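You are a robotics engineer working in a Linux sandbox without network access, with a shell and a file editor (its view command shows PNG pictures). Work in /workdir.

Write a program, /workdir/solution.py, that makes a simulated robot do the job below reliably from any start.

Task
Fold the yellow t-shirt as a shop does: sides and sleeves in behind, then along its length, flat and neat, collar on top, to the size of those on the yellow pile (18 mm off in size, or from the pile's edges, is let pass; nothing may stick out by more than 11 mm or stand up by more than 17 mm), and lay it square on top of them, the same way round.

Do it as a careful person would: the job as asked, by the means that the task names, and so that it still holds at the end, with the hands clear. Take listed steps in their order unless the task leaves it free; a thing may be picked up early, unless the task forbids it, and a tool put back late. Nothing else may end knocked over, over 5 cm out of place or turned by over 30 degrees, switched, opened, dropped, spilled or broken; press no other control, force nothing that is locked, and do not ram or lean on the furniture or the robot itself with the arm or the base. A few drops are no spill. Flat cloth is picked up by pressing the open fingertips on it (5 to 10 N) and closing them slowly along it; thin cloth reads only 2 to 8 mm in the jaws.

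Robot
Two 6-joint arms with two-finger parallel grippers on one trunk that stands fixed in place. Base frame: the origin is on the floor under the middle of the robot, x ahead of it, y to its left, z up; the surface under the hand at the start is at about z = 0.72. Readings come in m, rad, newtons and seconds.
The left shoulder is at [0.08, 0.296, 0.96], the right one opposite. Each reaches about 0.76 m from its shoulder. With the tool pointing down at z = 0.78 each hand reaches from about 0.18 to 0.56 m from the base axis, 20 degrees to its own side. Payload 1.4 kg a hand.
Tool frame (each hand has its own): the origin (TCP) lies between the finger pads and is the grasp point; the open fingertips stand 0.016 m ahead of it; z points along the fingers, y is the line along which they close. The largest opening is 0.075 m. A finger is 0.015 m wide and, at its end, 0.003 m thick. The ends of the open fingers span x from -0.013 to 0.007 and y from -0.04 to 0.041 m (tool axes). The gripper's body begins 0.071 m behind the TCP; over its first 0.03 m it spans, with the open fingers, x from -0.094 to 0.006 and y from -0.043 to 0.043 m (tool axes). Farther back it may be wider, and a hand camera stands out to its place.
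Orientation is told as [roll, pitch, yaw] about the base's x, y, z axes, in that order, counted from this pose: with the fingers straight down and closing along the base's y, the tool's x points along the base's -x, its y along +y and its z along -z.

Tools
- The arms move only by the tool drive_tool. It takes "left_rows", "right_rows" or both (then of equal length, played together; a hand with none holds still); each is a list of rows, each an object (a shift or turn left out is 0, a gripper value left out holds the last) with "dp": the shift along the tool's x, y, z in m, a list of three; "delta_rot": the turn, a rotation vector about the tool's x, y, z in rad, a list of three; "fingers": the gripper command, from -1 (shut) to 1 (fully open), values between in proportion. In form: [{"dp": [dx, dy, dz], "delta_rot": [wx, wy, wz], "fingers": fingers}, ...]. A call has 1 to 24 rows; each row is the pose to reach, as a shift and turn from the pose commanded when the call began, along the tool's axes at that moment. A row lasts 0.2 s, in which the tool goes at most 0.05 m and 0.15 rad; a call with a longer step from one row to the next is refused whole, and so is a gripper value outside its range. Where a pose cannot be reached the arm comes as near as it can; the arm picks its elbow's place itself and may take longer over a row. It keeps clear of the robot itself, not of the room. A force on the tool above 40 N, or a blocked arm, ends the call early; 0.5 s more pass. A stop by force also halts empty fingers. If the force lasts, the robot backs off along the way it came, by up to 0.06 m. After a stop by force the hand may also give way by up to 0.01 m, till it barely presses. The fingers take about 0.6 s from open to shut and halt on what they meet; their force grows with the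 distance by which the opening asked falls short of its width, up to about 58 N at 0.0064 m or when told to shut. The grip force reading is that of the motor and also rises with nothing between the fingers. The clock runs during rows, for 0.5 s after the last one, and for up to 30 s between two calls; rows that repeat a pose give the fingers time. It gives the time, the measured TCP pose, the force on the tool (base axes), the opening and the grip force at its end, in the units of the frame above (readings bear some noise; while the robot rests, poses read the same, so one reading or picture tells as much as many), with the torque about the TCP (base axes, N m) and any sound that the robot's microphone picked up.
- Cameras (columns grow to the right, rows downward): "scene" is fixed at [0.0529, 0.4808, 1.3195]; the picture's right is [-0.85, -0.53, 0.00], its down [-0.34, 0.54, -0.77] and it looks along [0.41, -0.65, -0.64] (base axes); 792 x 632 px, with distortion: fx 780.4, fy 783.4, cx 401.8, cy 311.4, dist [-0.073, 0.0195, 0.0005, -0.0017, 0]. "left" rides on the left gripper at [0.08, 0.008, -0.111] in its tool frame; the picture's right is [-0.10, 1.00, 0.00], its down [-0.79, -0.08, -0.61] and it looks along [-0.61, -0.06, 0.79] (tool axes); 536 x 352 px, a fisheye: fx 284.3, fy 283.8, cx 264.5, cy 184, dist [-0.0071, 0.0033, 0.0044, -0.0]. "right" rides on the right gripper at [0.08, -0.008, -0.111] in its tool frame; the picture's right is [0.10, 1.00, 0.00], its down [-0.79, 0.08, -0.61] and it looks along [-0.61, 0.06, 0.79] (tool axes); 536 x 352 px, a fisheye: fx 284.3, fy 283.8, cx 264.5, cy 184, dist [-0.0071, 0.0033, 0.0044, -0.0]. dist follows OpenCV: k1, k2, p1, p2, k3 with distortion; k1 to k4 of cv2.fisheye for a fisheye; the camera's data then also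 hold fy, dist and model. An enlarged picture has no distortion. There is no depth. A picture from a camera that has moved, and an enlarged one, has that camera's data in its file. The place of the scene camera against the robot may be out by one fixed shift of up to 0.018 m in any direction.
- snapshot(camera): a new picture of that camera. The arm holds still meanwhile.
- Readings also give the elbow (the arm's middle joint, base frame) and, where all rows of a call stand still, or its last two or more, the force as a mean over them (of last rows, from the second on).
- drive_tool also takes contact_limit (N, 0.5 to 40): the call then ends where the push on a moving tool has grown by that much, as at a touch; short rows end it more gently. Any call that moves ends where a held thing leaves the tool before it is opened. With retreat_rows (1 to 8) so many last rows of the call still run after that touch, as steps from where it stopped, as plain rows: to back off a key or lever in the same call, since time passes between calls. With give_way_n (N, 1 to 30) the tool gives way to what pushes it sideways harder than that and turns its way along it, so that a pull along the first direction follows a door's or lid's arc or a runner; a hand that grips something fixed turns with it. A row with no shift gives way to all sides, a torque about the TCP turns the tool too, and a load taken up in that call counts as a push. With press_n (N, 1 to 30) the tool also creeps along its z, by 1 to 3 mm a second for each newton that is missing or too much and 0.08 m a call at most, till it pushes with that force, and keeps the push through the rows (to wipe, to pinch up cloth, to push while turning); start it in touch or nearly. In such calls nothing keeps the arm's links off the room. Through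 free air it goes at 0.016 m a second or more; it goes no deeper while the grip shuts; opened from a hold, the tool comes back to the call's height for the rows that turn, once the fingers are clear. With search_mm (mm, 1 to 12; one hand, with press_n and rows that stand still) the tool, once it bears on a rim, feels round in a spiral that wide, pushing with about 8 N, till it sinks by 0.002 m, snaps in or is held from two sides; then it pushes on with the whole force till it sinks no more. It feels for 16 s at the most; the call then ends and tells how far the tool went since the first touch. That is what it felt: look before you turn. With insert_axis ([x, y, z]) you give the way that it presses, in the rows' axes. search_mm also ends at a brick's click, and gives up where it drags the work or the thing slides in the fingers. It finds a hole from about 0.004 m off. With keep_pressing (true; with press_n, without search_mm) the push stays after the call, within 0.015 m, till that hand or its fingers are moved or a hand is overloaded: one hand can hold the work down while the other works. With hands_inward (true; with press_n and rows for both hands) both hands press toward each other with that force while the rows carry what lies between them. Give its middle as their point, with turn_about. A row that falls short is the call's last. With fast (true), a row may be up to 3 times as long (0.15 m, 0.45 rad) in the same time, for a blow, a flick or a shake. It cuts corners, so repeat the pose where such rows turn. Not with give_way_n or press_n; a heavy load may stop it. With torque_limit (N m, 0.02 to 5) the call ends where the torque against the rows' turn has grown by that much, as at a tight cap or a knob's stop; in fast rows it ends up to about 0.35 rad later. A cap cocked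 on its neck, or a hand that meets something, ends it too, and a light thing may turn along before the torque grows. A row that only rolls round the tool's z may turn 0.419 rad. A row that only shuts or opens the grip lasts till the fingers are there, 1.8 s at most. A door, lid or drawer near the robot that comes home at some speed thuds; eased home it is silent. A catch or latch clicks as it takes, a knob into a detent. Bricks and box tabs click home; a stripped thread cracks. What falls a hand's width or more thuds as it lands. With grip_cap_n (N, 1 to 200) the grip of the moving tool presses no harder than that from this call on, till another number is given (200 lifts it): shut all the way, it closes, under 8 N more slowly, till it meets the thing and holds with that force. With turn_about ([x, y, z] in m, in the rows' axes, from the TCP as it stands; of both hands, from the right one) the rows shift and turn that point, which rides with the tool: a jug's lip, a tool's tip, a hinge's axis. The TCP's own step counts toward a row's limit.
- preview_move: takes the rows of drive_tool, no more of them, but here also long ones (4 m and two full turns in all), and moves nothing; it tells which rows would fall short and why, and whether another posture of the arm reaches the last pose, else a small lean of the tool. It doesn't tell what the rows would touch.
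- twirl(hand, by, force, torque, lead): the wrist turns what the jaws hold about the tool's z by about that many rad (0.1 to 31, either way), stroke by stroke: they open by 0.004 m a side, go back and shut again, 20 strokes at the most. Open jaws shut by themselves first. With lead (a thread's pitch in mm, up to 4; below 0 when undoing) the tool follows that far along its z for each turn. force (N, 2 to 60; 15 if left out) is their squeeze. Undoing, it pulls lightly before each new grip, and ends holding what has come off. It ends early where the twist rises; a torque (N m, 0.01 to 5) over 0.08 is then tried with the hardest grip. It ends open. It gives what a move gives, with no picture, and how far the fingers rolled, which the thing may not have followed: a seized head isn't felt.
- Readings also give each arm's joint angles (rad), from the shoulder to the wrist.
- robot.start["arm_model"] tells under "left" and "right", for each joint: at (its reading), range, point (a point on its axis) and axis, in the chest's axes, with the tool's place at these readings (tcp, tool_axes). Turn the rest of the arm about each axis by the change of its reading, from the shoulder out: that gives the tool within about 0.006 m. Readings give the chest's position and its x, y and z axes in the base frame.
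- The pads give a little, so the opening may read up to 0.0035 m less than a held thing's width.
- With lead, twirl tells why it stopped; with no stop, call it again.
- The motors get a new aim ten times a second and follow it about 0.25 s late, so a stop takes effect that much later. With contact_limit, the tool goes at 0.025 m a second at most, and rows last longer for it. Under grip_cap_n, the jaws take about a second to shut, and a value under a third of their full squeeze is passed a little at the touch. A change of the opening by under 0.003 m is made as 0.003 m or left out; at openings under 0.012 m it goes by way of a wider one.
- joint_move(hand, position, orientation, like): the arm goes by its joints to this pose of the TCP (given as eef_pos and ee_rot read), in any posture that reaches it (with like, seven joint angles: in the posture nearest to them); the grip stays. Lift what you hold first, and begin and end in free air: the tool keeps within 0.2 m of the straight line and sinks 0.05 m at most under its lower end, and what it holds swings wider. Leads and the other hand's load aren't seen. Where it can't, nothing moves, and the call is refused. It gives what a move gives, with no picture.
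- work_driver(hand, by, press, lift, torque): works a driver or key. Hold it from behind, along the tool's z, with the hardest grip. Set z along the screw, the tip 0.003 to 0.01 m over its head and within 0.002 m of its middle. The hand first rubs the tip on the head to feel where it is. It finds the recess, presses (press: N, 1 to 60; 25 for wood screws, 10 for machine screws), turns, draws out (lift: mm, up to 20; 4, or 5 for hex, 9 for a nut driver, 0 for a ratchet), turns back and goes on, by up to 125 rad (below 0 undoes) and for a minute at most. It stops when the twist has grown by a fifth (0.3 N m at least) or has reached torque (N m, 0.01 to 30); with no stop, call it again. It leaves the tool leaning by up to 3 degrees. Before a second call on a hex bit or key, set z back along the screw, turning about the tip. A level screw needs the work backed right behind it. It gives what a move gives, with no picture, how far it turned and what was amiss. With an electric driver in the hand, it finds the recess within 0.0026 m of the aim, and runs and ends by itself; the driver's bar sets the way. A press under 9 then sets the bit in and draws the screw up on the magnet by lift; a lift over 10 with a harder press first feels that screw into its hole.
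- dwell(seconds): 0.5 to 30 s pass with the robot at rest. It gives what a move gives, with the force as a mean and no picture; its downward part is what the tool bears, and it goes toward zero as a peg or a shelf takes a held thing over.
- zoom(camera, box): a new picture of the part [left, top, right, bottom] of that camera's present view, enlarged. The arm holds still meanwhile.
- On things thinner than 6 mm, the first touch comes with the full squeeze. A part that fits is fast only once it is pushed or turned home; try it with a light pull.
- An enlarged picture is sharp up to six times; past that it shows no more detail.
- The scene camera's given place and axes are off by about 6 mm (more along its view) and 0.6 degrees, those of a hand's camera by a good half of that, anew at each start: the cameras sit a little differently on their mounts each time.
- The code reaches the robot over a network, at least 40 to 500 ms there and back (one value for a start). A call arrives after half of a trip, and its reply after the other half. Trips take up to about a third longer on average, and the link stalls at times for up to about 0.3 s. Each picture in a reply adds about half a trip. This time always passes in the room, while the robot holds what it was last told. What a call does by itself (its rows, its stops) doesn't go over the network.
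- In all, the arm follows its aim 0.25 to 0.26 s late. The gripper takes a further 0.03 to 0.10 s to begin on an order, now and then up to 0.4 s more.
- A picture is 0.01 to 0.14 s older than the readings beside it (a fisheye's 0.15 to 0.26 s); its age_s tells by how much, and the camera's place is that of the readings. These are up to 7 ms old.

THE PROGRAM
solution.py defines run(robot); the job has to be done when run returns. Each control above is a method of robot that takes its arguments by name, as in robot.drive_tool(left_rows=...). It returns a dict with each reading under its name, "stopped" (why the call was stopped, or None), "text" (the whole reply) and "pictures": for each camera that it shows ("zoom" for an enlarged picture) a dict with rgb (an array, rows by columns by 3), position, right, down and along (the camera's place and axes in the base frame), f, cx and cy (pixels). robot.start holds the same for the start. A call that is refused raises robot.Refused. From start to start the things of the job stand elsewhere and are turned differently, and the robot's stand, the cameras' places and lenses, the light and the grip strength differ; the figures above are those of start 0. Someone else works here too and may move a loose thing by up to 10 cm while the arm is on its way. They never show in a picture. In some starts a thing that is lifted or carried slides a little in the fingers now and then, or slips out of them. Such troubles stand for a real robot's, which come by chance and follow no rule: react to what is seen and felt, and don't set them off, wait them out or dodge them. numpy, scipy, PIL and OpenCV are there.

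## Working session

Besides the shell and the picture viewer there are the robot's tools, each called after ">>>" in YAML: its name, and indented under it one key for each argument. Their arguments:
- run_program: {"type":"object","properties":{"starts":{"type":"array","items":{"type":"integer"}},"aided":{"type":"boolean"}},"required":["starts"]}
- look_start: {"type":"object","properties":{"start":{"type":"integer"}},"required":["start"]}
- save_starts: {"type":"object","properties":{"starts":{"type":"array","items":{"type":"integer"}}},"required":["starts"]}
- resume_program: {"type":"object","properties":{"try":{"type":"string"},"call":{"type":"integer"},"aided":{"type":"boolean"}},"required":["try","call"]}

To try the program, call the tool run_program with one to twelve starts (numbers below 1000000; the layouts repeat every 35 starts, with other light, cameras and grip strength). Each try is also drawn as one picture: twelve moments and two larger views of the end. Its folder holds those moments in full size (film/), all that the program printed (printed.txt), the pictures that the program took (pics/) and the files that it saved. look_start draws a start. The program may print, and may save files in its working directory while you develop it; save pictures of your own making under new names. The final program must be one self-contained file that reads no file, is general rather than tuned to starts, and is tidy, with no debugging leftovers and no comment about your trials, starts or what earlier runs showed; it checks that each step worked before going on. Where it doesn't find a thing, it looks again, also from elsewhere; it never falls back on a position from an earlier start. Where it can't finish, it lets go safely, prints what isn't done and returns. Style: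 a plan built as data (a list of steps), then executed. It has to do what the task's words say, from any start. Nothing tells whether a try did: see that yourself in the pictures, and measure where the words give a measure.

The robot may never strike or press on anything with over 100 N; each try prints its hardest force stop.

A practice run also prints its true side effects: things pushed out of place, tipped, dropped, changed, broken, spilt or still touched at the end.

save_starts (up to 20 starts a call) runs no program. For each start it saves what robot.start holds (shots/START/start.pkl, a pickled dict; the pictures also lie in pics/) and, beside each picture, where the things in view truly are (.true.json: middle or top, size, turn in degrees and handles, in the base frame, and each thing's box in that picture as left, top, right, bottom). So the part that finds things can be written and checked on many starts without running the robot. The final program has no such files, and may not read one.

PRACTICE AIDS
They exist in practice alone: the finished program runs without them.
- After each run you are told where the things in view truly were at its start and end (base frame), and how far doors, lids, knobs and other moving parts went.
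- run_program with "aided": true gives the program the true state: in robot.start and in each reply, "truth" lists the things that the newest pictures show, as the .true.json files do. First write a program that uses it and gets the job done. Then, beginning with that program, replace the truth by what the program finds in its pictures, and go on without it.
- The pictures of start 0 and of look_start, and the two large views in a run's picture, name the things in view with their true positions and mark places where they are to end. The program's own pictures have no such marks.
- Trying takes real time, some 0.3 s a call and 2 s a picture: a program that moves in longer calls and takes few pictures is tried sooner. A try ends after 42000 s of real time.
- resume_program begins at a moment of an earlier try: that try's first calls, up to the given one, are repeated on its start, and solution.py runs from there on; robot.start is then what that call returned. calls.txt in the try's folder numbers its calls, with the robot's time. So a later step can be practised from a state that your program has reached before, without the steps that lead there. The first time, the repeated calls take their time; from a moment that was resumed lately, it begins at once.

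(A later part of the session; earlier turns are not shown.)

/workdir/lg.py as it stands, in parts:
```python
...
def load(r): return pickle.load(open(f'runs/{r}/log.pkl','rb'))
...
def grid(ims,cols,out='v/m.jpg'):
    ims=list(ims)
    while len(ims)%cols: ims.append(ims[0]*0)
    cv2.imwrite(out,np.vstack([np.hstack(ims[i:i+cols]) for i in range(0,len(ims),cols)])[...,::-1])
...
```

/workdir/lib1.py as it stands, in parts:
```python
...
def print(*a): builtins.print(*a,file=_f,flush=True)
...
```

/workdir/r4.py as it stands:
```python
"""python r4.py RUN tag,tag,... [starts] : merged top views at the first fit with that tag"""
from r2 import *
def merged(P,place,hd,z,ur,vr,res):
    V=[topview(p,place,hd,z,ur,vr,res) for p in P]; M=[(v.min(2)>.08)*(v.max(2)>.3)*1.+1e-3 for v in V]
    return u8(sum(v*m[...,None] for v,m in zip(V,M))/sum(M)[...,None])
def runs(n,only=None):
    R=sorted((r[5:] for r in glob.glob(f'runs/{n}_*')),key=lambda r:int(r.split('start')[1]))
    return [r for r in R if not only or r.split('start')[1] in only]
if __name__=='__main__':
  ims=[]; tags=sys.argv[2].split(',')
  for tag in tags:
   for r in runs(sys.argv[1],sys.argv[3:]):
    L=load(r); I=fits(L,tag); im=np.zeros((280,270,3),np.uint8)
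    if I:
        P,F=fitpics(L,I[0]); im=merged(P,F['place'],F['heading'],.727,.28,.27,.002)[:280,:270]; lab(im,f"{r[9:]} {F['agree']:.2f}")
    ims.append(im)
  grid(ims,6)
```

```bash
cd /workdir; cat r2.py; cat r35.py; grep -l "HAND_AFTER" mk*.py; grep -h "HAND_AFTER" mk*.py runs/*/log.txt | cut -c1-200 | sort | uniq -c | head
```

```text
from r1 import *
def fitpics(L,i):
    """pictures belonging to the last fit logged at entry i, with their errors"""
    A=arms(L); F=L[i]['fits'][-1]; P=[]; j=i
    idx=[k for k in range(i,0,-1) if L[k]['tag'].startswith('snap') and next(iter(L[k]['pictures'])) in HANDS][:len(F['errors'])][::-1]
    for k,(h,e) in zip(idx,F['errors']): p=pic(A,L[k]); p.error=e; p.truth=L[k].get('truth'); P.append(p)
    return P,F
def fits(L,key): return [i for i,d in enumerate(L) if 'fits' in d and key in d['tag']]
def u8(v): return np.ascontiguousarray(np.clip(v*215,0,255).astype(np.uint8))
if __name__=='__main__':
  ims=[]
  for r in sorted(glob.glob(f'runs/{sys.argv[1]}_*')):
    r=r[5:]; L=load(r); I=fits(L,'shirt_is_on_pile')
    if not I: continue
    P,F=fitpics(L,I[0]); k,t,pl=next(x for x in truths(r) if x[0]=='fold_onto_pile'); c,h=np.array(pl[-1][0][:2]),pl[-1][1]
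    im=u8(topview(P[0],c,h,.79,.17,.17,.001)); cv2.rectangle(im,(170-107,170-122),(170+107,170+122),(0,0,255),1)
    for k,col in (('corners',(255,0,0)),('own_corners',(0,150,0))):
        for x in t[k]: d=np.array(x[:2])-c; cv2.circle(im,(int(170-d@unit(h+90)*1e3),int(170-d@unit(h)*1e3)),3,col,-1)
    ims.append(lab(im,f"{r[9:]} {t['lies_open']} {t['top_z']}"))
  grid(ims,4)
"""scene pictures during the last fold"""
from r4 import *
ims=[]
for r in runs(sys.argv[1],sys.argv[2:]):
    L=load(r); n=0
    for d in L:
        if d.get('after','').startswith('fold_onto_pile') and 'scene' in d['pictures'] and 'press' not in d['after']:
            im=np.ascontiguousarray(d['pictures']['scene']['rgb']); 
            if 1<=n<=4: ims.append(lab(cv2.resize(im[120:632,0:620],(434,358),interpolation=cv2.INTER_AREA),f"{r[9:]} {n}"))
            n+=1
grid(ims,4)
```

```bash
cd /workdir; cat r1.py; cat > r40.py <<'E'
from r4 import *
ims=[]
for r in runs('039',sys.argv[1:]):
    L=load(r)
    for d in L:
        if d.get('mark','').startswith('lay'):
            im=np.ascontiguousarray(d['pictures']['scene']['rgb']); ims.append(lab(cv2.resize(im[180:480,250:650],(480,360),interpolation=cv2.INTER_CUBIC),f"{r[9:]} {d['mark']}")); break
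grid(ims,3)
E
python r40.py 1049 1066 1440 1474 1519 1523
python - <<'E'
import glob,pickle
for n in range(20,40):
    R=sorted(glob.glob(f'/workdir/runs/{n:03d}_*/log.pkl'))
    if not R: continue
    try: L=pickle.load(open(R[0],'rb'))
    except Exception as e: print(n,e); continue
    print(n,[(d.get('after'),list(d['pictures'])) for d in L if d.get('after') and 'scene' not in d['pictures']][:8])
E
```

```text
from off import *
import sys
def truths(r):
    out=[]
    for l in open(f'runs/{r}/log.txt'):
        if l.startswith('TRUTH'): _,k,x=l.split(' ',2); out.append((k,*eval(x)))
    return out
def loc(P,o,h): P=np.array(P); return np.c_[(P[:,:2]-o)@unit(h),(P[:,:2]-o)@unit(h+90),P[:,2]]
def f(X,z=None): return ' '.join('(%4d %4d'%(x[0]*1e3,x[1]*1e3)+(')' if z is None else ' %3d)'%((x[2]-z)*1e3)) for x in X)
def order(X): return X[np.argsort(np.arctan2(X[:,1],X[:,0]))]
if __name__=='__main__':
  for r in sorted(glob.glob(f'runs/{sys.argv[1]}_*')):
    r=r[5:]; print(r,open(f'runs/{r}/log.txt').readline().strip()[4:])
    for k,t,pl in truths(r):
        if t and k in('fold_sides','turn_strip'):
            nk=np.array(t['neck'][:2]); c=np.array(t['corners'])[:,:2]; hem=c[np.argsort(np.linalg.norm(c-nk,axis=1))[2:]].mean(0); h=bearing(nk-hem); o=nk-unit(h)*.2435
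            print('   ',k[:6],f(order(loc(t['corners'],o,h))),'own',f(loc(t['own_corners'],o,h)),t['top_z'],t['lies_open'])
        if t and pl and k in('fold_onto_pile','pat'):
            o,h=np.array(pl[-1][0][:2]),pl[-1][1]
            print('   ',k[:6],f(order(loc(t['corners'],o,h))),'own',f(loc(t['own_corners']+[t['neck']],o,h),.782),t['top_z'],t['lies_open'])
20 []
21 [('lay_on_pile/go/follow', ['left']), ('lay_on_pile/go/follow', ['right']), ('lay_on_pile/go/follow', ['left']), ('lay_on_pile/go/follow', ['right']), ('lay_on_pile/go/follow', ['left']), ('lay_on_pile/go/follow', ['right'])]
22 []
23 [('fold_in_half/roll_collar_over/take_by_sides/follow', ['left']), ('fold_in_half/roll_collar_over/take_by_sides/follow', ['right']), ('fold_in_half/roll_collar_over/carry/follow', ['left']), ('fold_in_half/roll_collar_over/carry/follow', ['right']), ('fold_in_half/roll_collar_over/carry/follow', ['left']), ('fold_in_half/roll_collar_over/carry/follow', ['right']), ('fold_in_half/roll_collar_over/carry/follow', ['left']), ('fold_in_half/roll_collar_over/carry/follow', ['right'])]
24 [('lay_on_pile/take_by_sides/follow', ['left']), ('lay_on_pile/take_by_sides/follow', ['right']), ('lay_on_pile/carry/follow', ['left']), ('lay_on_pile/carry/follow', ['right']), ('lay_on_pile/carry/follow', ['left']), ('lay_on_pile/carry/follow', ['right']), ('lay_on_pile/carry/follow', ['left']), ('lay_on_pile/carry/follow', ['right'])]
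26 []
27 [('fold_onto_pile/carry/carry/follow', ['left']), ('fold_onto_pile/carry/carry/follow', ['right']), ('fold_onto_pile/carry/carry/follow', ['left']), ('fold_onto_pile/carry/carry/follow', ['right']), ('fold_onto_pile/carry/carry/follow', ['left']), ('fold_onto_pile/carry/carry/follow', ['right']), ('fold_onto_pile/carry/carry/follow', ['left']), ('fold_onto_pile/carry/carry/follow', ['right'])]
28 [('top', ['right']), ('side', ['left'])]
29 []
30 [('top', ['right']), ('side', ['left'])]
31 []
32 []
33 []
34 [('top', ['right']), ('side', ['left'])]
35 []
36 []
37 []
38 [('top', ['right']), ('side', ['left'])]
39 [('top', ['right']), ('side', ['left'])]
```

View /workdir/v/m.jpg

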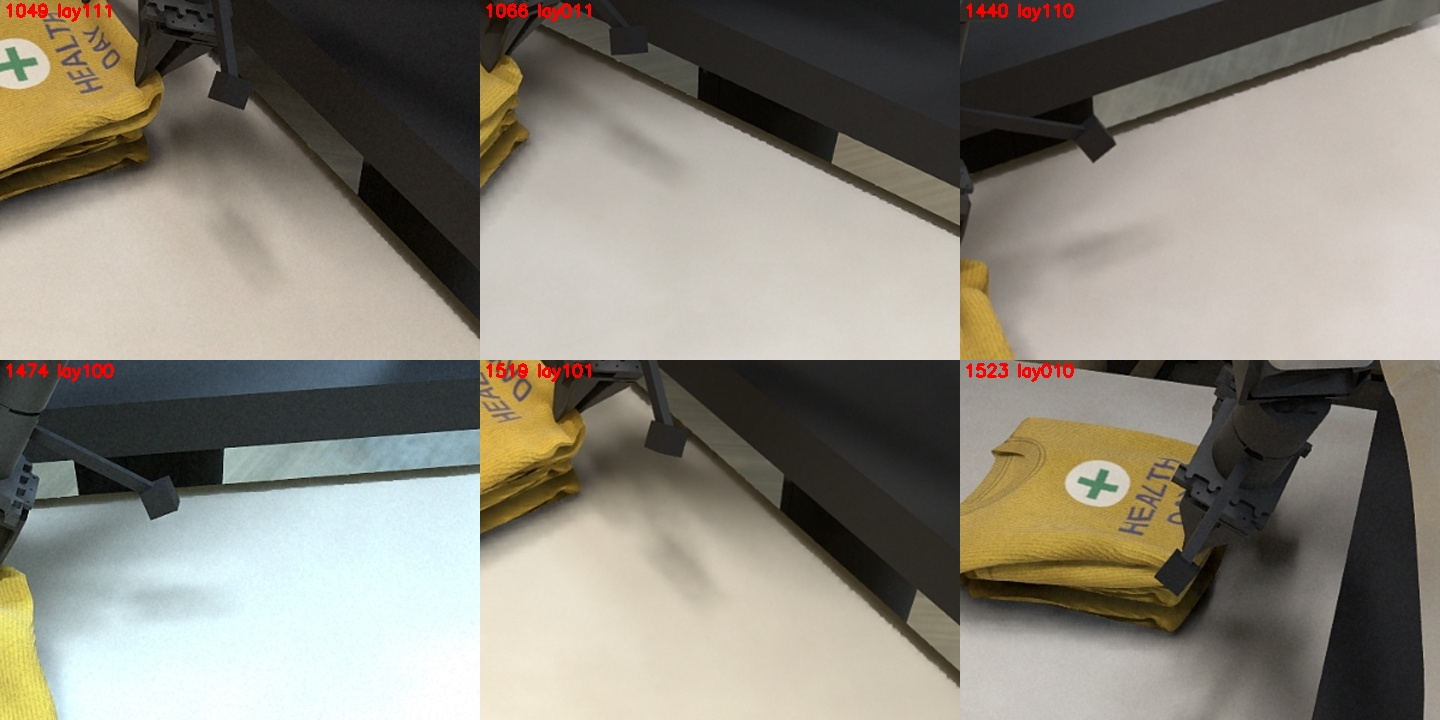

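```bash
cd /workdir; cat > r41.py <<'E'
from r4 import *
R=runs('027'); print(R)
ims=[]
for r in R[:2]:
    L=load(r); D=[d for d in L if d.get('after','').startswith('fold_onto_pile') and 'scene' not in d['pictures']]
    M=[d for d in L if d['tag'].startswith('fold_onto_pile') and 'args' in d]
    for d in M[-7:]: print(d['tag'],np.round(d['left_aim'],3),np.round(d['right_aim'],3))
    print(len(D))
    for d in D[-6:]:
        h=next(iter(d['pictures'])); ims.append(lab(np.ascontiguousarray(d['pictures'][h]['rgb']),f"{r[9:]} {h} z={d[h+'_eef_pos'][2]:.3f}"))
ims=[ims[i] for i in (0,2,4,1,3,5,6,8,10,7,9,11)]
grid(ims,3)
E
python r41.py
```

```text
['027_start3', '027_start4', '027_start5', '027_start7', '027_start8', '027_start9', '027_start13', '027_start16', '027_start26', '027_start29', '027_start30', '027_start34']
fold_onto_pile/pinch/pinch [  0.4   0.1   0.7 -92.9  34.    0. ] [ 0.4  0.   0.7 87.1 34.   0. ]
fold_onto_pile/carry/carry/follow [  0.4   0.1   0.8 -92.9  34.   -4. ] [ 0.4  0.   0.8 87.1 34.   4. ]
fold_onto_pile/carry/carry/follow [  0.6  -0.1   1.1 -83.4  34.  -45. ] [ 0.6 -0.2  1.1 96.6 34.  45. ]
fold_onto_pile/carry/carry/follow [  0.4  -0.1   0.9 -83.4  34.  -33. ] [ 0.4 -0.2  0.9 96.6 34.  33. ]
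fold_onto_pile/carry/carry/follow [  0.3  -0.2   0.8 -83.4  34.  -24. ] [ 0.3 -0.3  0.8 96.6 34.  24. ]
fold_onto_pile/release/follow [  0.3  -0.2   0.9 -83.4  34.  -24. ] [ 0.3 -0.3  0.9 96.6 34.  24. ]
fold_onto_pile/move/follow [  0.3   0.3   1.  -20.    0.    0. ] [ 0.4 -0.3  1.  26.6  0.   0. ]
8
fold_onto_pile/pinch/pinch [  0.4   0.2   0.7 -91.2  30.    0. ] [ 0.4  0.1  0.7 88.8 30.   0. ]
fold_onto_pile/carry/carry/follow [  0.4   0.2   0.8 -91.2  30.   -4. ] [ 0.4  0.1  0.8 88.8 30.   4. ]
fold_onto_pile/carry/carry/follow [   0.5   -0.2    1.1 -101.5   30.   -45. ] [ 0.5 -0.3  1.1 78.5 30.  45. ]
fold_onto_pile/carry/carry/follow [   0.4   -0.1    0.9 -101.5   30.   -33. ] [ 0.4 -0.3  0.9 78.5 30.  33. ]
fold_onto_pile/carry/carry/follow [   0.3   -0.1    0.8 -101.5   30.   -24. ] [ 0.3 -0.2  0.8 78.5 30.  24. ]
fold_onto_pile/release/follow [   0.3   -0.1    0.9 -101.5   30.   -24. ] [ 0.3 -0.2  0.9 78.5 30.  24. ]
fold_onto_pile/move/follow [  0.3   0.3   1.  -20.    0.    0. ] [ 0.3 -0.2  1.   8.5  0.   0. ]
8
```

View /workdir/v/m.jpg

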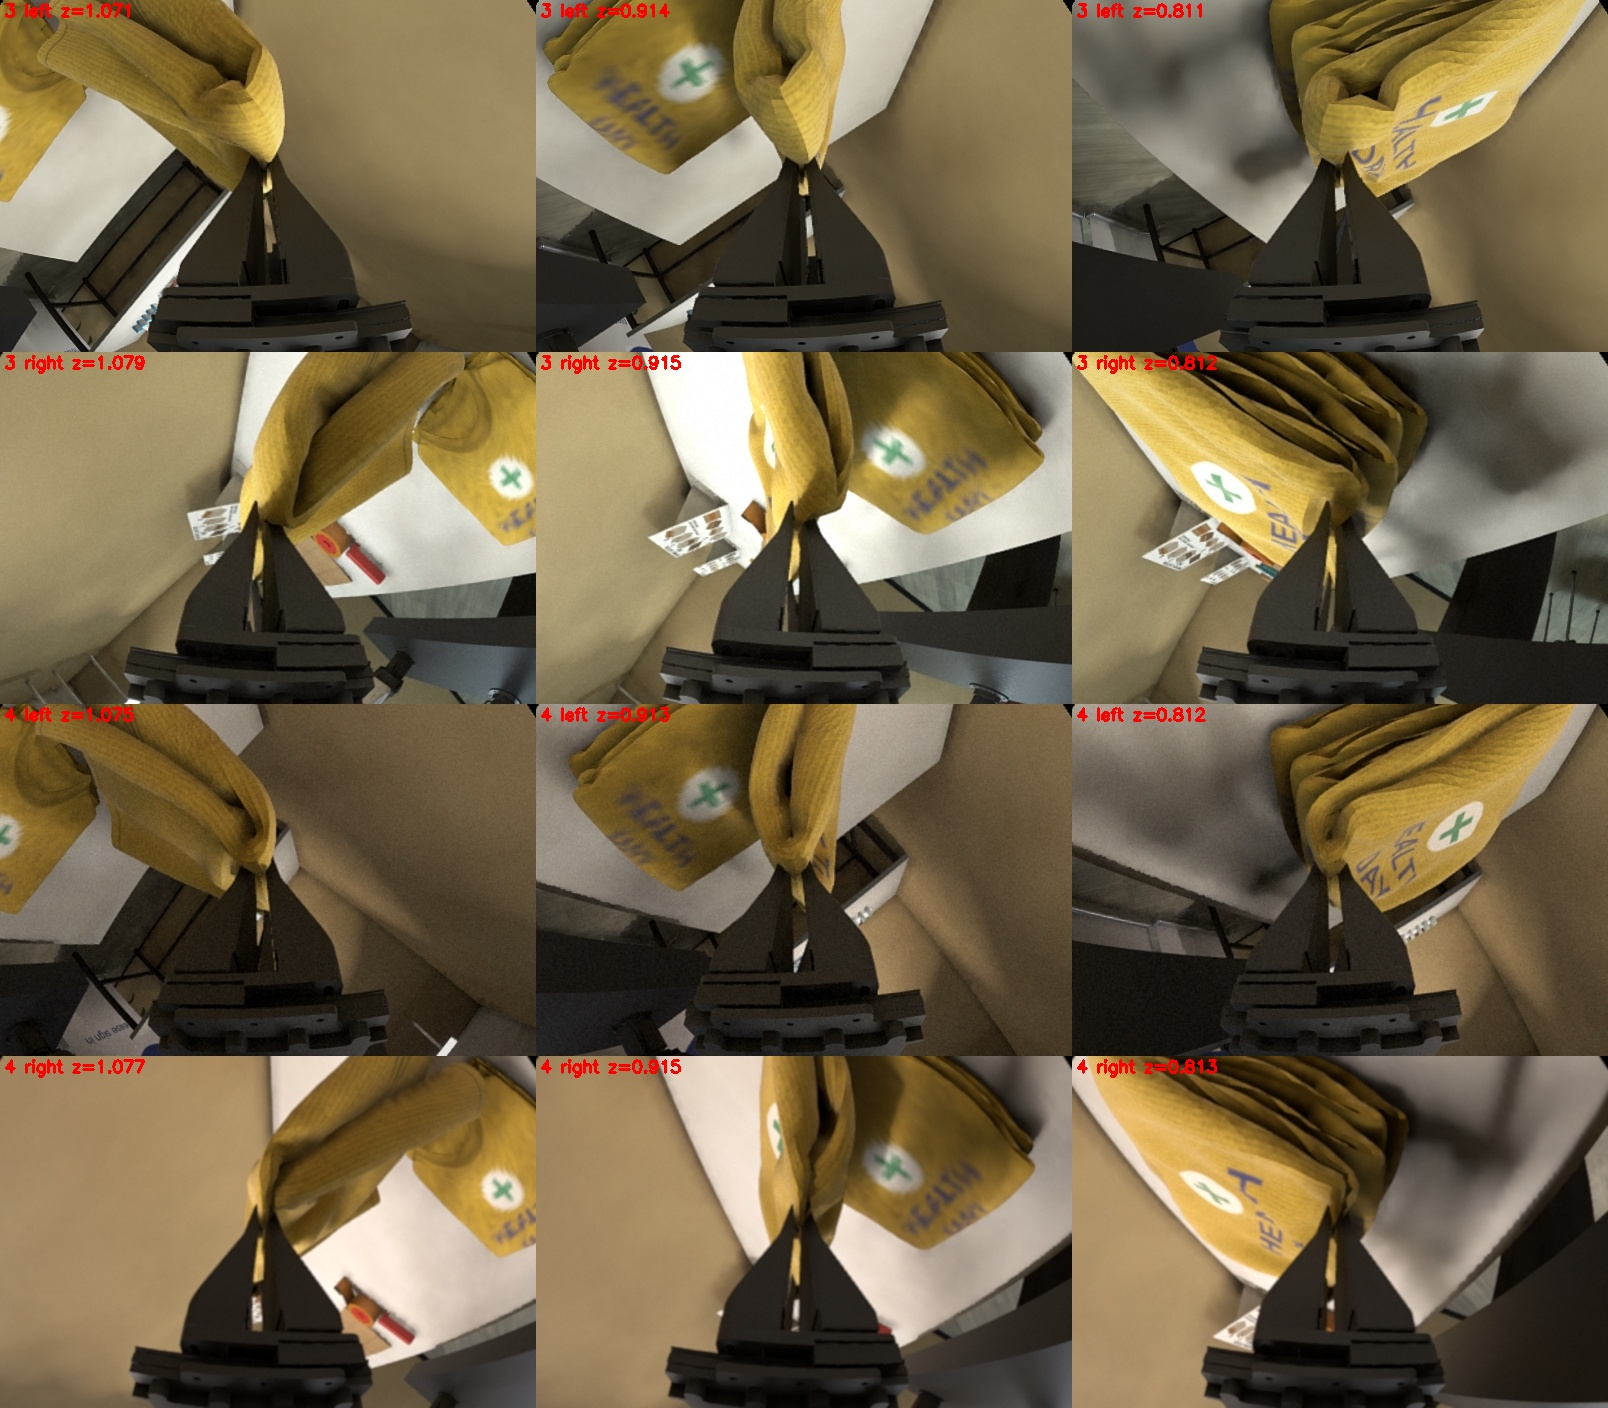

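```bash
cd /workdir; cat r38.py; python r38.py 039 | cut -c1-200; python r4.py 039 sides_are_in,strip_is_ahead
```

```text
"""what predicts the strip's shape"""
from r4 import *
rows=[];N=[]
for n in sys.argv[1:]:
  for r in runs(n):
    L=load(r); T=truths(r); K={}
    for k,t,pl in T:
        if t and (k not in K or k=='turn_shirt'): K[k]=t
    if 'turn_strip' not in K: continue
    s=K['turn_strip']; nk=np.array(s['neck'][:2]); c=np.array(s['centre'][:2]); hs=bearing(nk-c); os_=nk-unit(hs)*.2435
    S=order(loc(s['corners'],os_,hs))*1e3; so=loc(s['own_corners'],os_,hs)*1e3
    t=K['turn_shirt']; oc=np.array(t['own_corners'])[:,:2]; nk=np.array(t['neck'][:2]); hm=(oc[0]+oc[1])/2; h=bearing(nk-hm); o=nk-unit(h)*.2435
    P=[d for d in L if d['tag'].startswith('fold_sides/pinch/pinch') and 'args' in d]; pr=P[-2]
    tips=loc([pr['left_tip'],pr['right_tip']],o,h)*1e3; cl=loc([P[-1]['left_tip'],P[-1]['right_tip']],o,h)*1e3
    Cy=[d for d in L if d['tag'].startswith('fold_sides/carry') and 'args' in d]
    e=Cy[-1]; oo=loc(t['own_corners'],o,h)*1e3
    row=dict(hmid=(S[3,1]+S[0,1])/2,smid=(S[2,1]+S[1,1])/2,sW=S[2,1]-S[1,1],hW=S[3,1]-S[0,1],flapL=S[3,1]-so[0,1],flapR=so[1,1]-S[0,1],slL=so[2,1],slR=so[3,1],
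       zl=pr['left_tip'][2]*1e3-720,zr=pr['right_tip'][2]*1e3-720,vl=tips[0,1],vr=tips[1,1],ul=tips[0,0],ur=tips[1,0],cvl=cl[0,1]-tips[0,1],cvr=cl[1,1]-tips[1,1],jl=P[-1]['left_opening']*1e3,jr=P[-1]['right_opening']*1e3,h=h,ox=o[0]*1e3,oy=o[1]*1e3,ey=(e['left_tip'][1]+e['right_tip'][1])*500,
       el=(e['left_tip'][0]-e['left_aim'][0])*1e3,er=(e['right_tip'][0]-e['right_aim'][0])*1e3,hemw=oo[0,1]-oo[1,1])
    rows.append(row); N.append(r[:3]+' '+r[9:])
keys=list(rows[0]); M=np.array([[x[k] for k in keys] for x in rows])
print(' '*9,*[f'{k:>5}' for k in keys])
for n,m in zip(N,M): print(f'{n:9}',*[f'{x:5.1f}' if abs(x)<10 else f'{x:5.0f}' for x in m])
print('mean     ',*[f'{x:5.0f}' for x in M.mean(0)]); print('sd       ',*[f'{x:5.1f}' for x in M.std(0)])
R=np.corrcoef(M.T)
for i in range(8): print(f'{keys[i]:9}',*[f'{x:5.2f}' for x in R[i]])
def reg(y,xs):
    X=np.c_[np.ones(len(M)),M[:,[keys.index(k) for k in xs]]-M[:,[keys.index(k) for k in xs]].mean(0)]; Y=M[:,keys.index(y)]; b=np.linalg.lstsq(X,Y,rcond=None)[0]; s=np.sqrt(((Y-X@b)**2).sum()/(len(Y)-len(b))); se=s*np.sqrt(np.diag(np.linalg.inv(X.T@X)))
    print(y,'sd %.1f -> %.1f'%(Y.std(),s),*[f'{k} {v:.2f}({e:.2f})' for k,v,e in zip(['1']+xs,b,se)])
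for y in keys[:8]: reg(y,['zl','zr','vl','vr','ey'])
           hmid  smid    sW    hW flapL flapR   slL   slR    zl    zr    vl    vr    ul    ur   cvl   cvr    jl    jr     h    ox    oy    ey    el    er  hemw
039 1049    3.7   2.4   195   216    62    62    57   -58   1.3   3.9    91   104   225  -205  -0.3   1.6   3.1   3.1    51   473   105    69   4.3   1.2   365
039 1066    -10   3.3   196   205    54    75    46   -52   4.3   4.4   118   104   224  -190  -1.9  -0.4   3.2   2.9    45   483   107   120  -0.5   4.6   363
039 1107    0.2   1.1   183   199    62    69    43   -59   1.9   2.2    98   102   233  -195  -1.3   1.6   2.9   3.3    48   472    34    30   5.5   2.9   364
039 1290    9.5  -6.1   196   210    60    72    41   -56   1.8   2.2   100   113   227  -204  -0.3   1.2   2.9   3.2    51   482   -23    27   2.7   1.5   364
039 1440    7.6  -8.4   198   205    60    73    38   -56   2.7   2.3   117   124   220  -209  -2.0   0.9   4.3   3.2    52   494    15    28   2.5   2.4   365
039 1463     13  -9.8   207   210    54    56    33   -57   1.1   3.0   105   108   224  -205  -1.0   0.6   3.1   3.1    49   485    31    28   0.9   0.3   364
039 1474    5.7  -2.1   214   212    53    76    46   -45   1.7   1.8   107   121   222  -207  -1.8   0.9   2.8   3.2    53   485    59    28   5.0   2.7   364
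039 1502   -1.5   4.8   197   207    64    68    36   -48   0.1   3.4   104   112   214  -212  -0.2   1.8   2.9   3.2    50   488    65    32   2.3   0.9   364
039 1519   -7.4   6.8   201   208    62    77    62   -41   0.2   4.5   109   113   222  -201  -1.8   0.9   3.2   3.4    49   481    80    53   2.4   3.2   364
039 1523    9.9   0.6   201   200    63    56    52   -64   3.0   3.8    96   125   231  -201  -1.7   0.6   3.2   4.0    53   478    29    30   3.6   2.9   361
039 1543    4.1  -1.8   187   197    50    75    25   -49   0.4   1.5    95   117   227  -206  -0.9   0.5   2.9   4.9    53   485   -81   -36   6.8   2.3   364
039 1566   -0.9   7.1   201   211    66    64    53   -47   0.2   0.5   114   120   206  -215  -2.4   0.8   2.9   3.4    52   497   142    49   1.5  -0.2   362
mean          3    -0   198   207    59    69    44   -53     2     3   105   114   223  -204    -1     1     3     3    50   483    47    38     3     2   364
sd          6.7   5.4   7.7   5.5   4.9   7.2  10.2   6.6   1.3   1.2   8.5   7.7   7.0   6.5   0.7   0.6   0.4   0.5   2.3   7.1  58.2  34.3   2.0   1.3   1.1
hmid       1.00 -0.79  0.26  0.07 -0.16 -0.52 -0.39 -0.58  0.00 -0.33 -0.41  0.38  0.27 -0.34  0.28  0.18  0.12  0.18  0.60  0.01 -0.53 -0.57  0.26 -0.44  0.02
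smid      -0.79  1.00 -0.19  0.03  0.49  0.12  0.61  0.45 -0.27  0.22  0.04 -0.16 -0.36  0.05 -0.19  0.09 -0.38  0.02 -0.17 -0.08  0.62  0.39 -0.06  0.12 -0.37
sW         0.26 -0.19  1.00  0.59 -0.11 -0.14  0.24  0.26 -0.01  0.05  0.38  0.41 -0.36 -0.33 -0.31 -0.22  0.04 -0.36  0.23  0.36  0.33  0.17 -0.37 -0.17 -0.02
hW         0.07  0.03  0.59  1.00  0.19 -0.14  0.42  0.23 -0.26  0.04  0.12 -0.12 -0.48 -0.39  0.15  0.25 -0.12 -0.62  0.09  0.13  0.55  0.39 -0.34 -0.49  0.34
flapL     -0.16  0.49 -0.11  0.19  1.00 -0.32  0.55 -0.12 -0.23  0.08 -0.02  0.09 -0.39 -0.27 -0.04  0.56  0.10 -0.28  0.12  0.05  0.49  0.24 -0.20 -0.33 -0.30
flapR     -0.52  0.12 -0.14 -0.14 -0.32  1.00 -0.07  0.64  0.03 -0.07  0.37  0.02  0.00  0.15 -0.17 -0.14  0.08  0.04 -0.15  0.13 -0.17 -0.01  0.16  0.53  0.39
slL       -0.39  0.61  0.24  0.42  0.55 -0.07  1.00  0.13  0.03  0.39  0.09 -0.03 -0.14  0.15 -0.37  0.06 -0.01 -0.35 -0.06 -0.25  0.72  0.61 -0.21  0.16 -0.17
slR       -0.58  0.45  0.26  0.23 -0.12  0.64  0.13  1.00 -0.53 -0.11  0.43  0.08 -0.55 -0.29 -0.23 -0.08 -0.25  0.02 -0.03  0.40  0.24  0.01 -0.06  0.02  0.19
hmid sd 6.7 -> 6.7 1 2.83(1.94) zl 1.78(1.82) zr -0.83(2.15) vl -0.30(0.31) vr 0.21(0.33) ey -0.07(0.10)
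smid sd 5.4 -> 5.4 1 -0.18(1.56) zl -2.77(1.46) zr -0.05(1.74) vl -0.18(0.25) vr 0.21(0.26) ey 0.15(0.08)
sW sd 7.7 -> 8.6 1 198.01(2.48) zl -1.64(2.32) zr 1.00(2.76) vl 0.14(0.40) vr 0.61(0.42) ey 0.09(0.13)
hW sd 5.5 -> 5.5 1 206.68(1.58) zl -2.70(1.48) zr -1.26(1.76) vl -0.18(0.25) vr 0.20(0.27) ey 0.18(0.08)
flapL sd 4.9 -> 5.3 1 59.29(1.53) zl -2.10(1.44) zr -0.37(1.71) vl -0.24(0.25) vr 0.34(0.26) ey 0.14(0.08)
flapR sd 7.2 -> 8.9 1 68.71(2.58) zl 0.36(2.42) zr 0.61(2.87) vl 0.55(0.41) vr -0.26(0.44) ey -0.11(0.14)
slL sd 10.2 -> 7.3 1 44.37(2.11) zl -3.70(1.98) zr 0.31(2.34) vl -0.63(0.34) vr 0.87(0.36) ey 0.40(0.11)
slR sd 6.6 -> 5.6 1 -52.64(1.62) zl -3.86(1.51) zr 0.85(1.80) vl 0.49(0.26) vr -0.01(0.27) ey -0.00(0.09)
```

View /workdir/v/m.jpg

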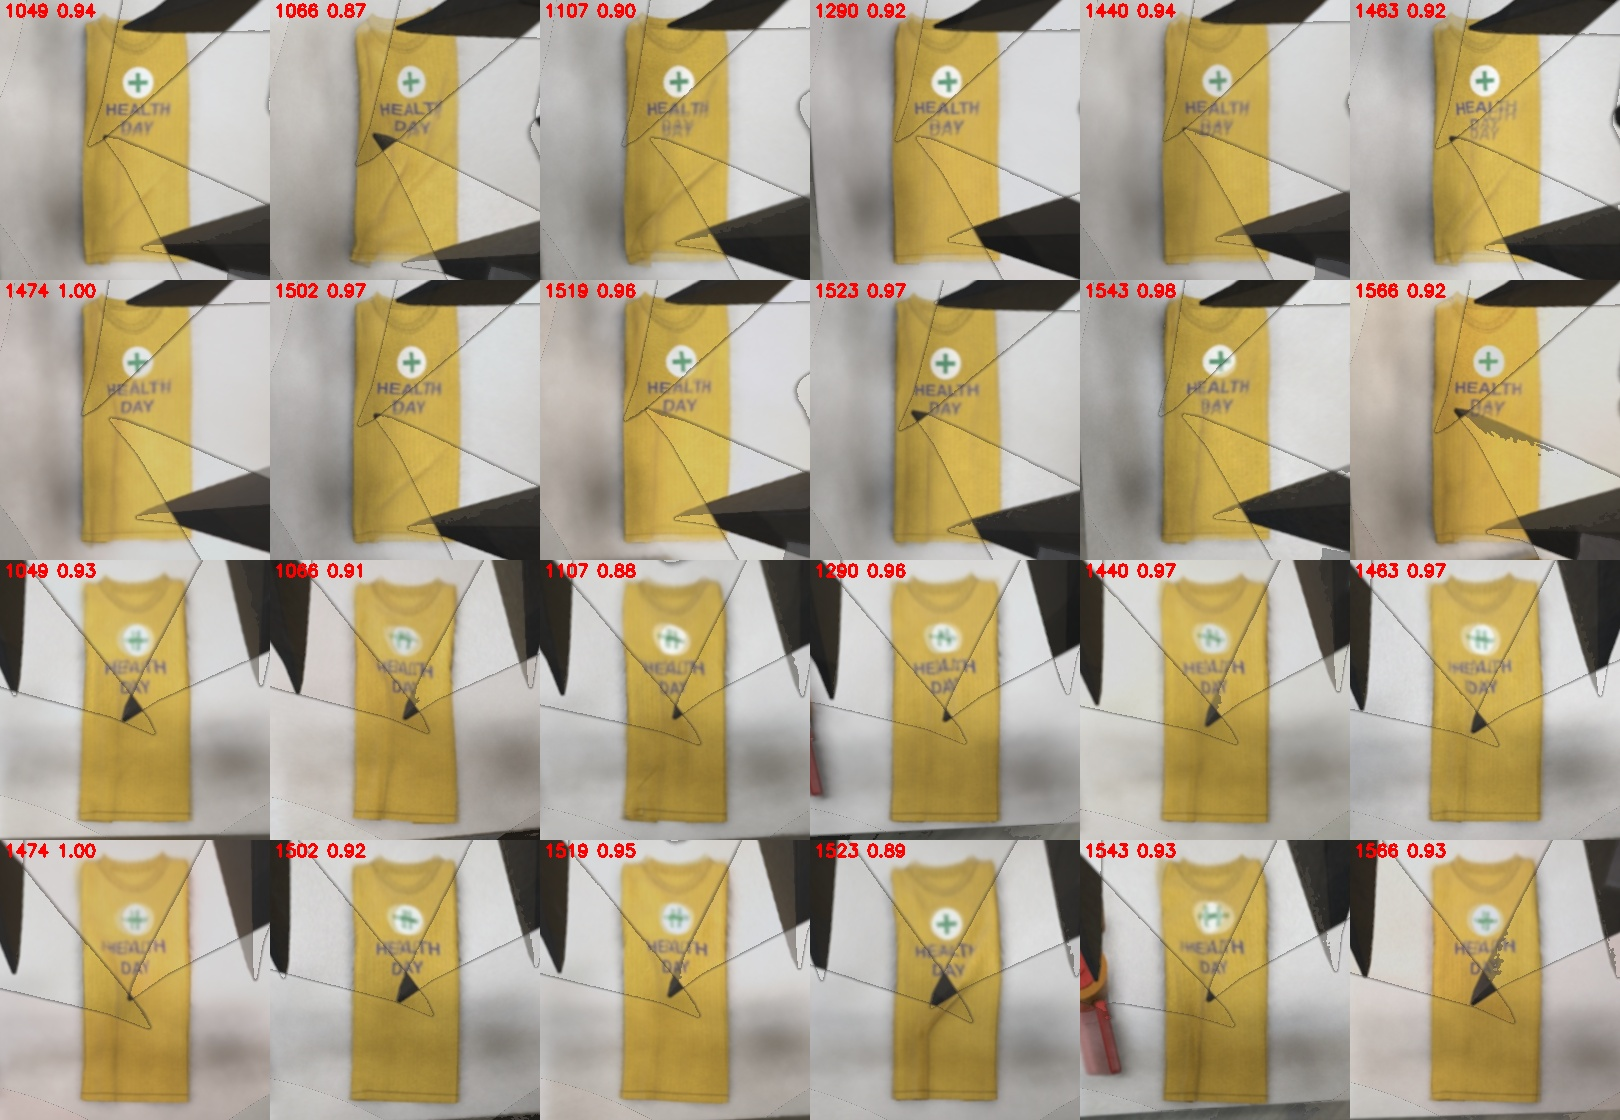

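```bash
cd /workdir; cat r7.py; python r7.py 039 | cut -c1-220
```

```text
"""python r7.py RUN : numbers and top views of the packet as laid"""
from r4 import *
ims=[]
for r in runs(sys.argv[1],sys.argv[2:]):
    L=load(r); v=eval(open(f'runs/{r}/log.txt').readline()[4:]); T=truths(r)
    P=[d for d in L if d['tag'].startswith('fold_onto_pile/pinch/pinch') and 'press' not in d['tag']]
    print(r[9:],list(v.values()),'jaws',[(round(d['left_opening']*1e3,1),round(d['right_opening']*1e3,1)) for d in P],[l.strip()[8:60] for l in open(f'runs/{r}/log.txt') if l.startswith('TROUBLE')][:3])
    for k,t,pl in T:
        if t and k in('turn_strip',):
            nk=np.array(t['neck'][:2]); c=np.array(t['centre'][:2]); h=bearing(nk-c); o=nk-unit(h)*.2435
            print('   ',k[-5:],f(order(loc(t['corners'],o,h))),'own',f(loc(t['own_corners'],o,h)),t['top_z'])
        if t and pl and k==('leave_shirt' if any(x[0]=='leave_shirt' for x in T) else 'fold_onto_pile'):
            o,h=np.array(pl[-1][0][:2]),pl[-1][1]; C=order(loc(t['corners'],o,h))*1e3
            print('    laid ',f(C/1e3),'own',f(loc(t['own_corners']+[t['neck']],o,h),.782),t['top_z'],'W %d %d mid %d %d'%(C[3,1]-C[0,1],C[2,1]-C[1,1],(C[3,1]+C[0,1])/2,(C[2,1]+C[1,1])/2),'pile',[int(x*1e3) for x in loc([p[0] for p in pl],o,h)[:2,0]],round(h))
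            I=fits(L,'shirt_is_on_pile')
            if I:
                P,F=fitpics(L,I[0]); im=u8(topview(P[0],o,h,.795,.168,.168,.0012))[:280,:280]; cv2.rectangle(im,(140-89,140-102),(140+89,140+102),(0,0,255),1); ims.append(lab(im,f"{r[9:]} {t['top_z']}"))
grid(ims,6)
1049 [[(1, 1, 1), (1, 0, 0), (0, 1, 0), (0, 0, 1)]] jaws [] []
    strip (-234 -104) ( 238  -95) ( 233   99) (-229  111) own (-235   49) (-236  -42) ( 135   57) ( 140  -57) 0.738
    laid  (-112 -105) ( 113  -95) ( 102  118) (-116  107) own (  87   23  16) (  95  -61   2) (  56  -31   9) (  44  -21  22) ( 116    8   1) 0.817 W 213 213 mid 1 11 pile [4, 10] -8
1066 [[(0, 1, 1), (1, 0, 1), (0, 0, 0), (1, 1, 0)]] jaws [] []
    strip (-226 -112) ( 236  -94) ( 232  101) (-221   92) own (-226   38) (-230  -37) ( 141   46) ( 141  -51) 0.745
    laid  (-134  -86) ( 117 -113) ( 119   57) (-104   92) own (  92   42   5) (  90  -59   8) (  66  -14   6) (  46  -50  14) ( 114  -56   2) 0.816 W 178 171 mid 2 -28 pile [2, 9] -1
1107 [[(1, 0, 0), (0, 1, 0), (0, 0, 1), (1, 1, 1)]] jaws [] []
    strip (-232  -99) ( 234  -90) ( 236   92) (-224   99) own (-233   37) (-234  -30) ( 144   42) ( 140  -58) 0.743
    laid  (-122  -93) ( 112 -106) ( 109  103) (-115   93) own (  95   58   3) (  97  -28   9) (  49   15   6) (  52  -43  14) ( 122  -11  -2) 0.816 W 186 210 mid 0 -1 pile [3, 9] -5
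1290 [[(1, 1, 0), (0, 1, 1), (1, 0, 1), (0, 0, 0)]] jaws [] []
    strip (-235  -95) ( 235 -104) ( 235   91) (-227  114) own (-234   54) (-231  -23) ( 142   40) ( 138  -56) 0.741
    laid  (-115  -99) ( 108 -114) ( 108  107) (-114  104) own (  90   27  12) (  90  -39   8) (  43   20  10) (  42  -36  14) ( 119    0   0) 0.815 W 203 222 mid 2 -3 pile [2, 9] -3
1440 [[(1, 1, 0), (0, 1, 1), (1, 0, 1), (0, 0, 0)]] jaws [] []
    strip (-236  -94) ( 229 -107) ( 236   90) (-223  109) own (-231   49) (-231  -21) ( 143   37) ( 138  -56) 0.742
    laid  (-103 -100) ( 119 -114) ( 117  107) ( -97  106) own (  81    6  10) (  88  -22   6) (  53  -12  18) (  54  -28  32) ( 122    3  -6) 0.822 W 206 222 mid 2 -3 pile [3, 9] -3
1463 [[(0, 0, 1), (1, 1, 1), (1, 0, 0), (0, 1, 0)]] jaws [] []
    strip (-238  -92) ( 227 -113) ( 238   93) (-227  118) own (-232   64) (-233  -35) ( 142   33) ( 140  -56) 0.739
    laid  (-108 -113) ( 112 -103) (  98  130) (-114  103) own ( 100   62   5) ( 100  -57   7) (  56  -23  11) (  44  -20  19) ( 116   19   0) 0.815 W 217 233 mid -5 13 pile [3, 9] -5
1474 [[(1, 0, 0), (0, 1, 0), (0, 0, 1), (1, 1, 1)]] jaws [] []
    strip (-235 -100) ( 231 -109) ( 229  104) (-226  111) own (-232   58) (-230  -24) ( 151   46) ( 139  -44) 0.738
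    laid  (-108  -99) ( 118  -85) (  85  129) (-119  107) own (  98   89   6) (  99  -27   9) (  59  -17   6) (  47   14   6) ( 113   27   2) 0.814 W 207 215 mid 4 21 pile [3, 9] -3
1502 [[(1, 1, 1), (1, 0, 0), (0, 1, 0), (0, 0, 1)]] jaws [] []
    strip (-233 -104) ( 239  -93) ( 229  103) (-230  101) own (-233   37) (-235  -36) ( 123   35) ( 142  -47) 0.74
    laid  (-108 -110) ( 122  -92) (  92  122) (-122   94) own (  94   45   6) (  83  -19  12) (  53  -21  17) (  48  -17  24) ( 118    5  -1) 0.813 W 205 215 mid -8 14 pile [3, 9] -5
1519 [[(1, 0, 1), (0, 0, 0), (1, 1, 0), (0, 1, 1)]] jaws [] []
    strip (-232 -111) ( 239  -93) ( 228  107) (-228   96) own (-230   34) (-232  -34) ( 144   62) ( 146  -40) 0.741
    laid  (-121  -89) (  99 -130) (  96  118) (-115  105) own (  82   15   9) (  97  -67   6) (  60    4  10) (  48  -13  11) ( 116   -7   1) 0.815 W 195 249 mid 7 -5 pile [4, 10] -5
1523 [[(0, 1, 0), (0, 0, 1), (1, 1, 1), (1, 0, 0)]] jaws [] []
    strip (-224  -90) ( 236  -99) ( 231  100) (-217  109) own (-221   47) (-226  -33) ( 133   51) ( 149  -64) 0.745
    laid  (-106  -89) ( 116 -105) (  82  148) (-127   94) own (  82  103   7) ( 117  -35   5) (  66  -13  10) (  76   21   6) ( 120   17   0) 0.815 W 184 254 mid 2 21 pile [2, 10] -1
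1543 [[(0, 0, 0), (1, 1, 0), (0, 1, 1), (1, 0, 1)]] jaws [] []
    strip (-234  -94) ( 240  -95) ( 233   91) (-224  102) own (-229   52) (-230  -19) ( 139   25) ( 143  -48) 0.745
    laid  (-103  -89) ( 118 -108) ( 119  103) (-108  103) own (  90   29   6) ( 112  -22   4) (  58    8   6) (  57  -22  17) ( 125    3  -6) 0.818 W 193 212 mid 7 -2 pile [8, 14] 5
1566 [[(1, 0, 1), (0, 0, 0), (1, 1, 0), (0, 1, 1)]] jaws [] ["the shirt's left side is out of reach"]
    strip (-234 -106) ( 239  -93) ( 226  107) (-231  104) own (-233   38) (-233  -42) ( 127   53) ( 142  -47) 0.739
    laid  (-111 -108) ( 111 -124) ( 109  108) (-110  104) own (  90   23   6) ( 106  -59   5) (  65  -42  13) (  51  -27  20) ( 120  -13   0) 0.813 W 213 232 mid -2 -8 pile [7, 13] 6
```

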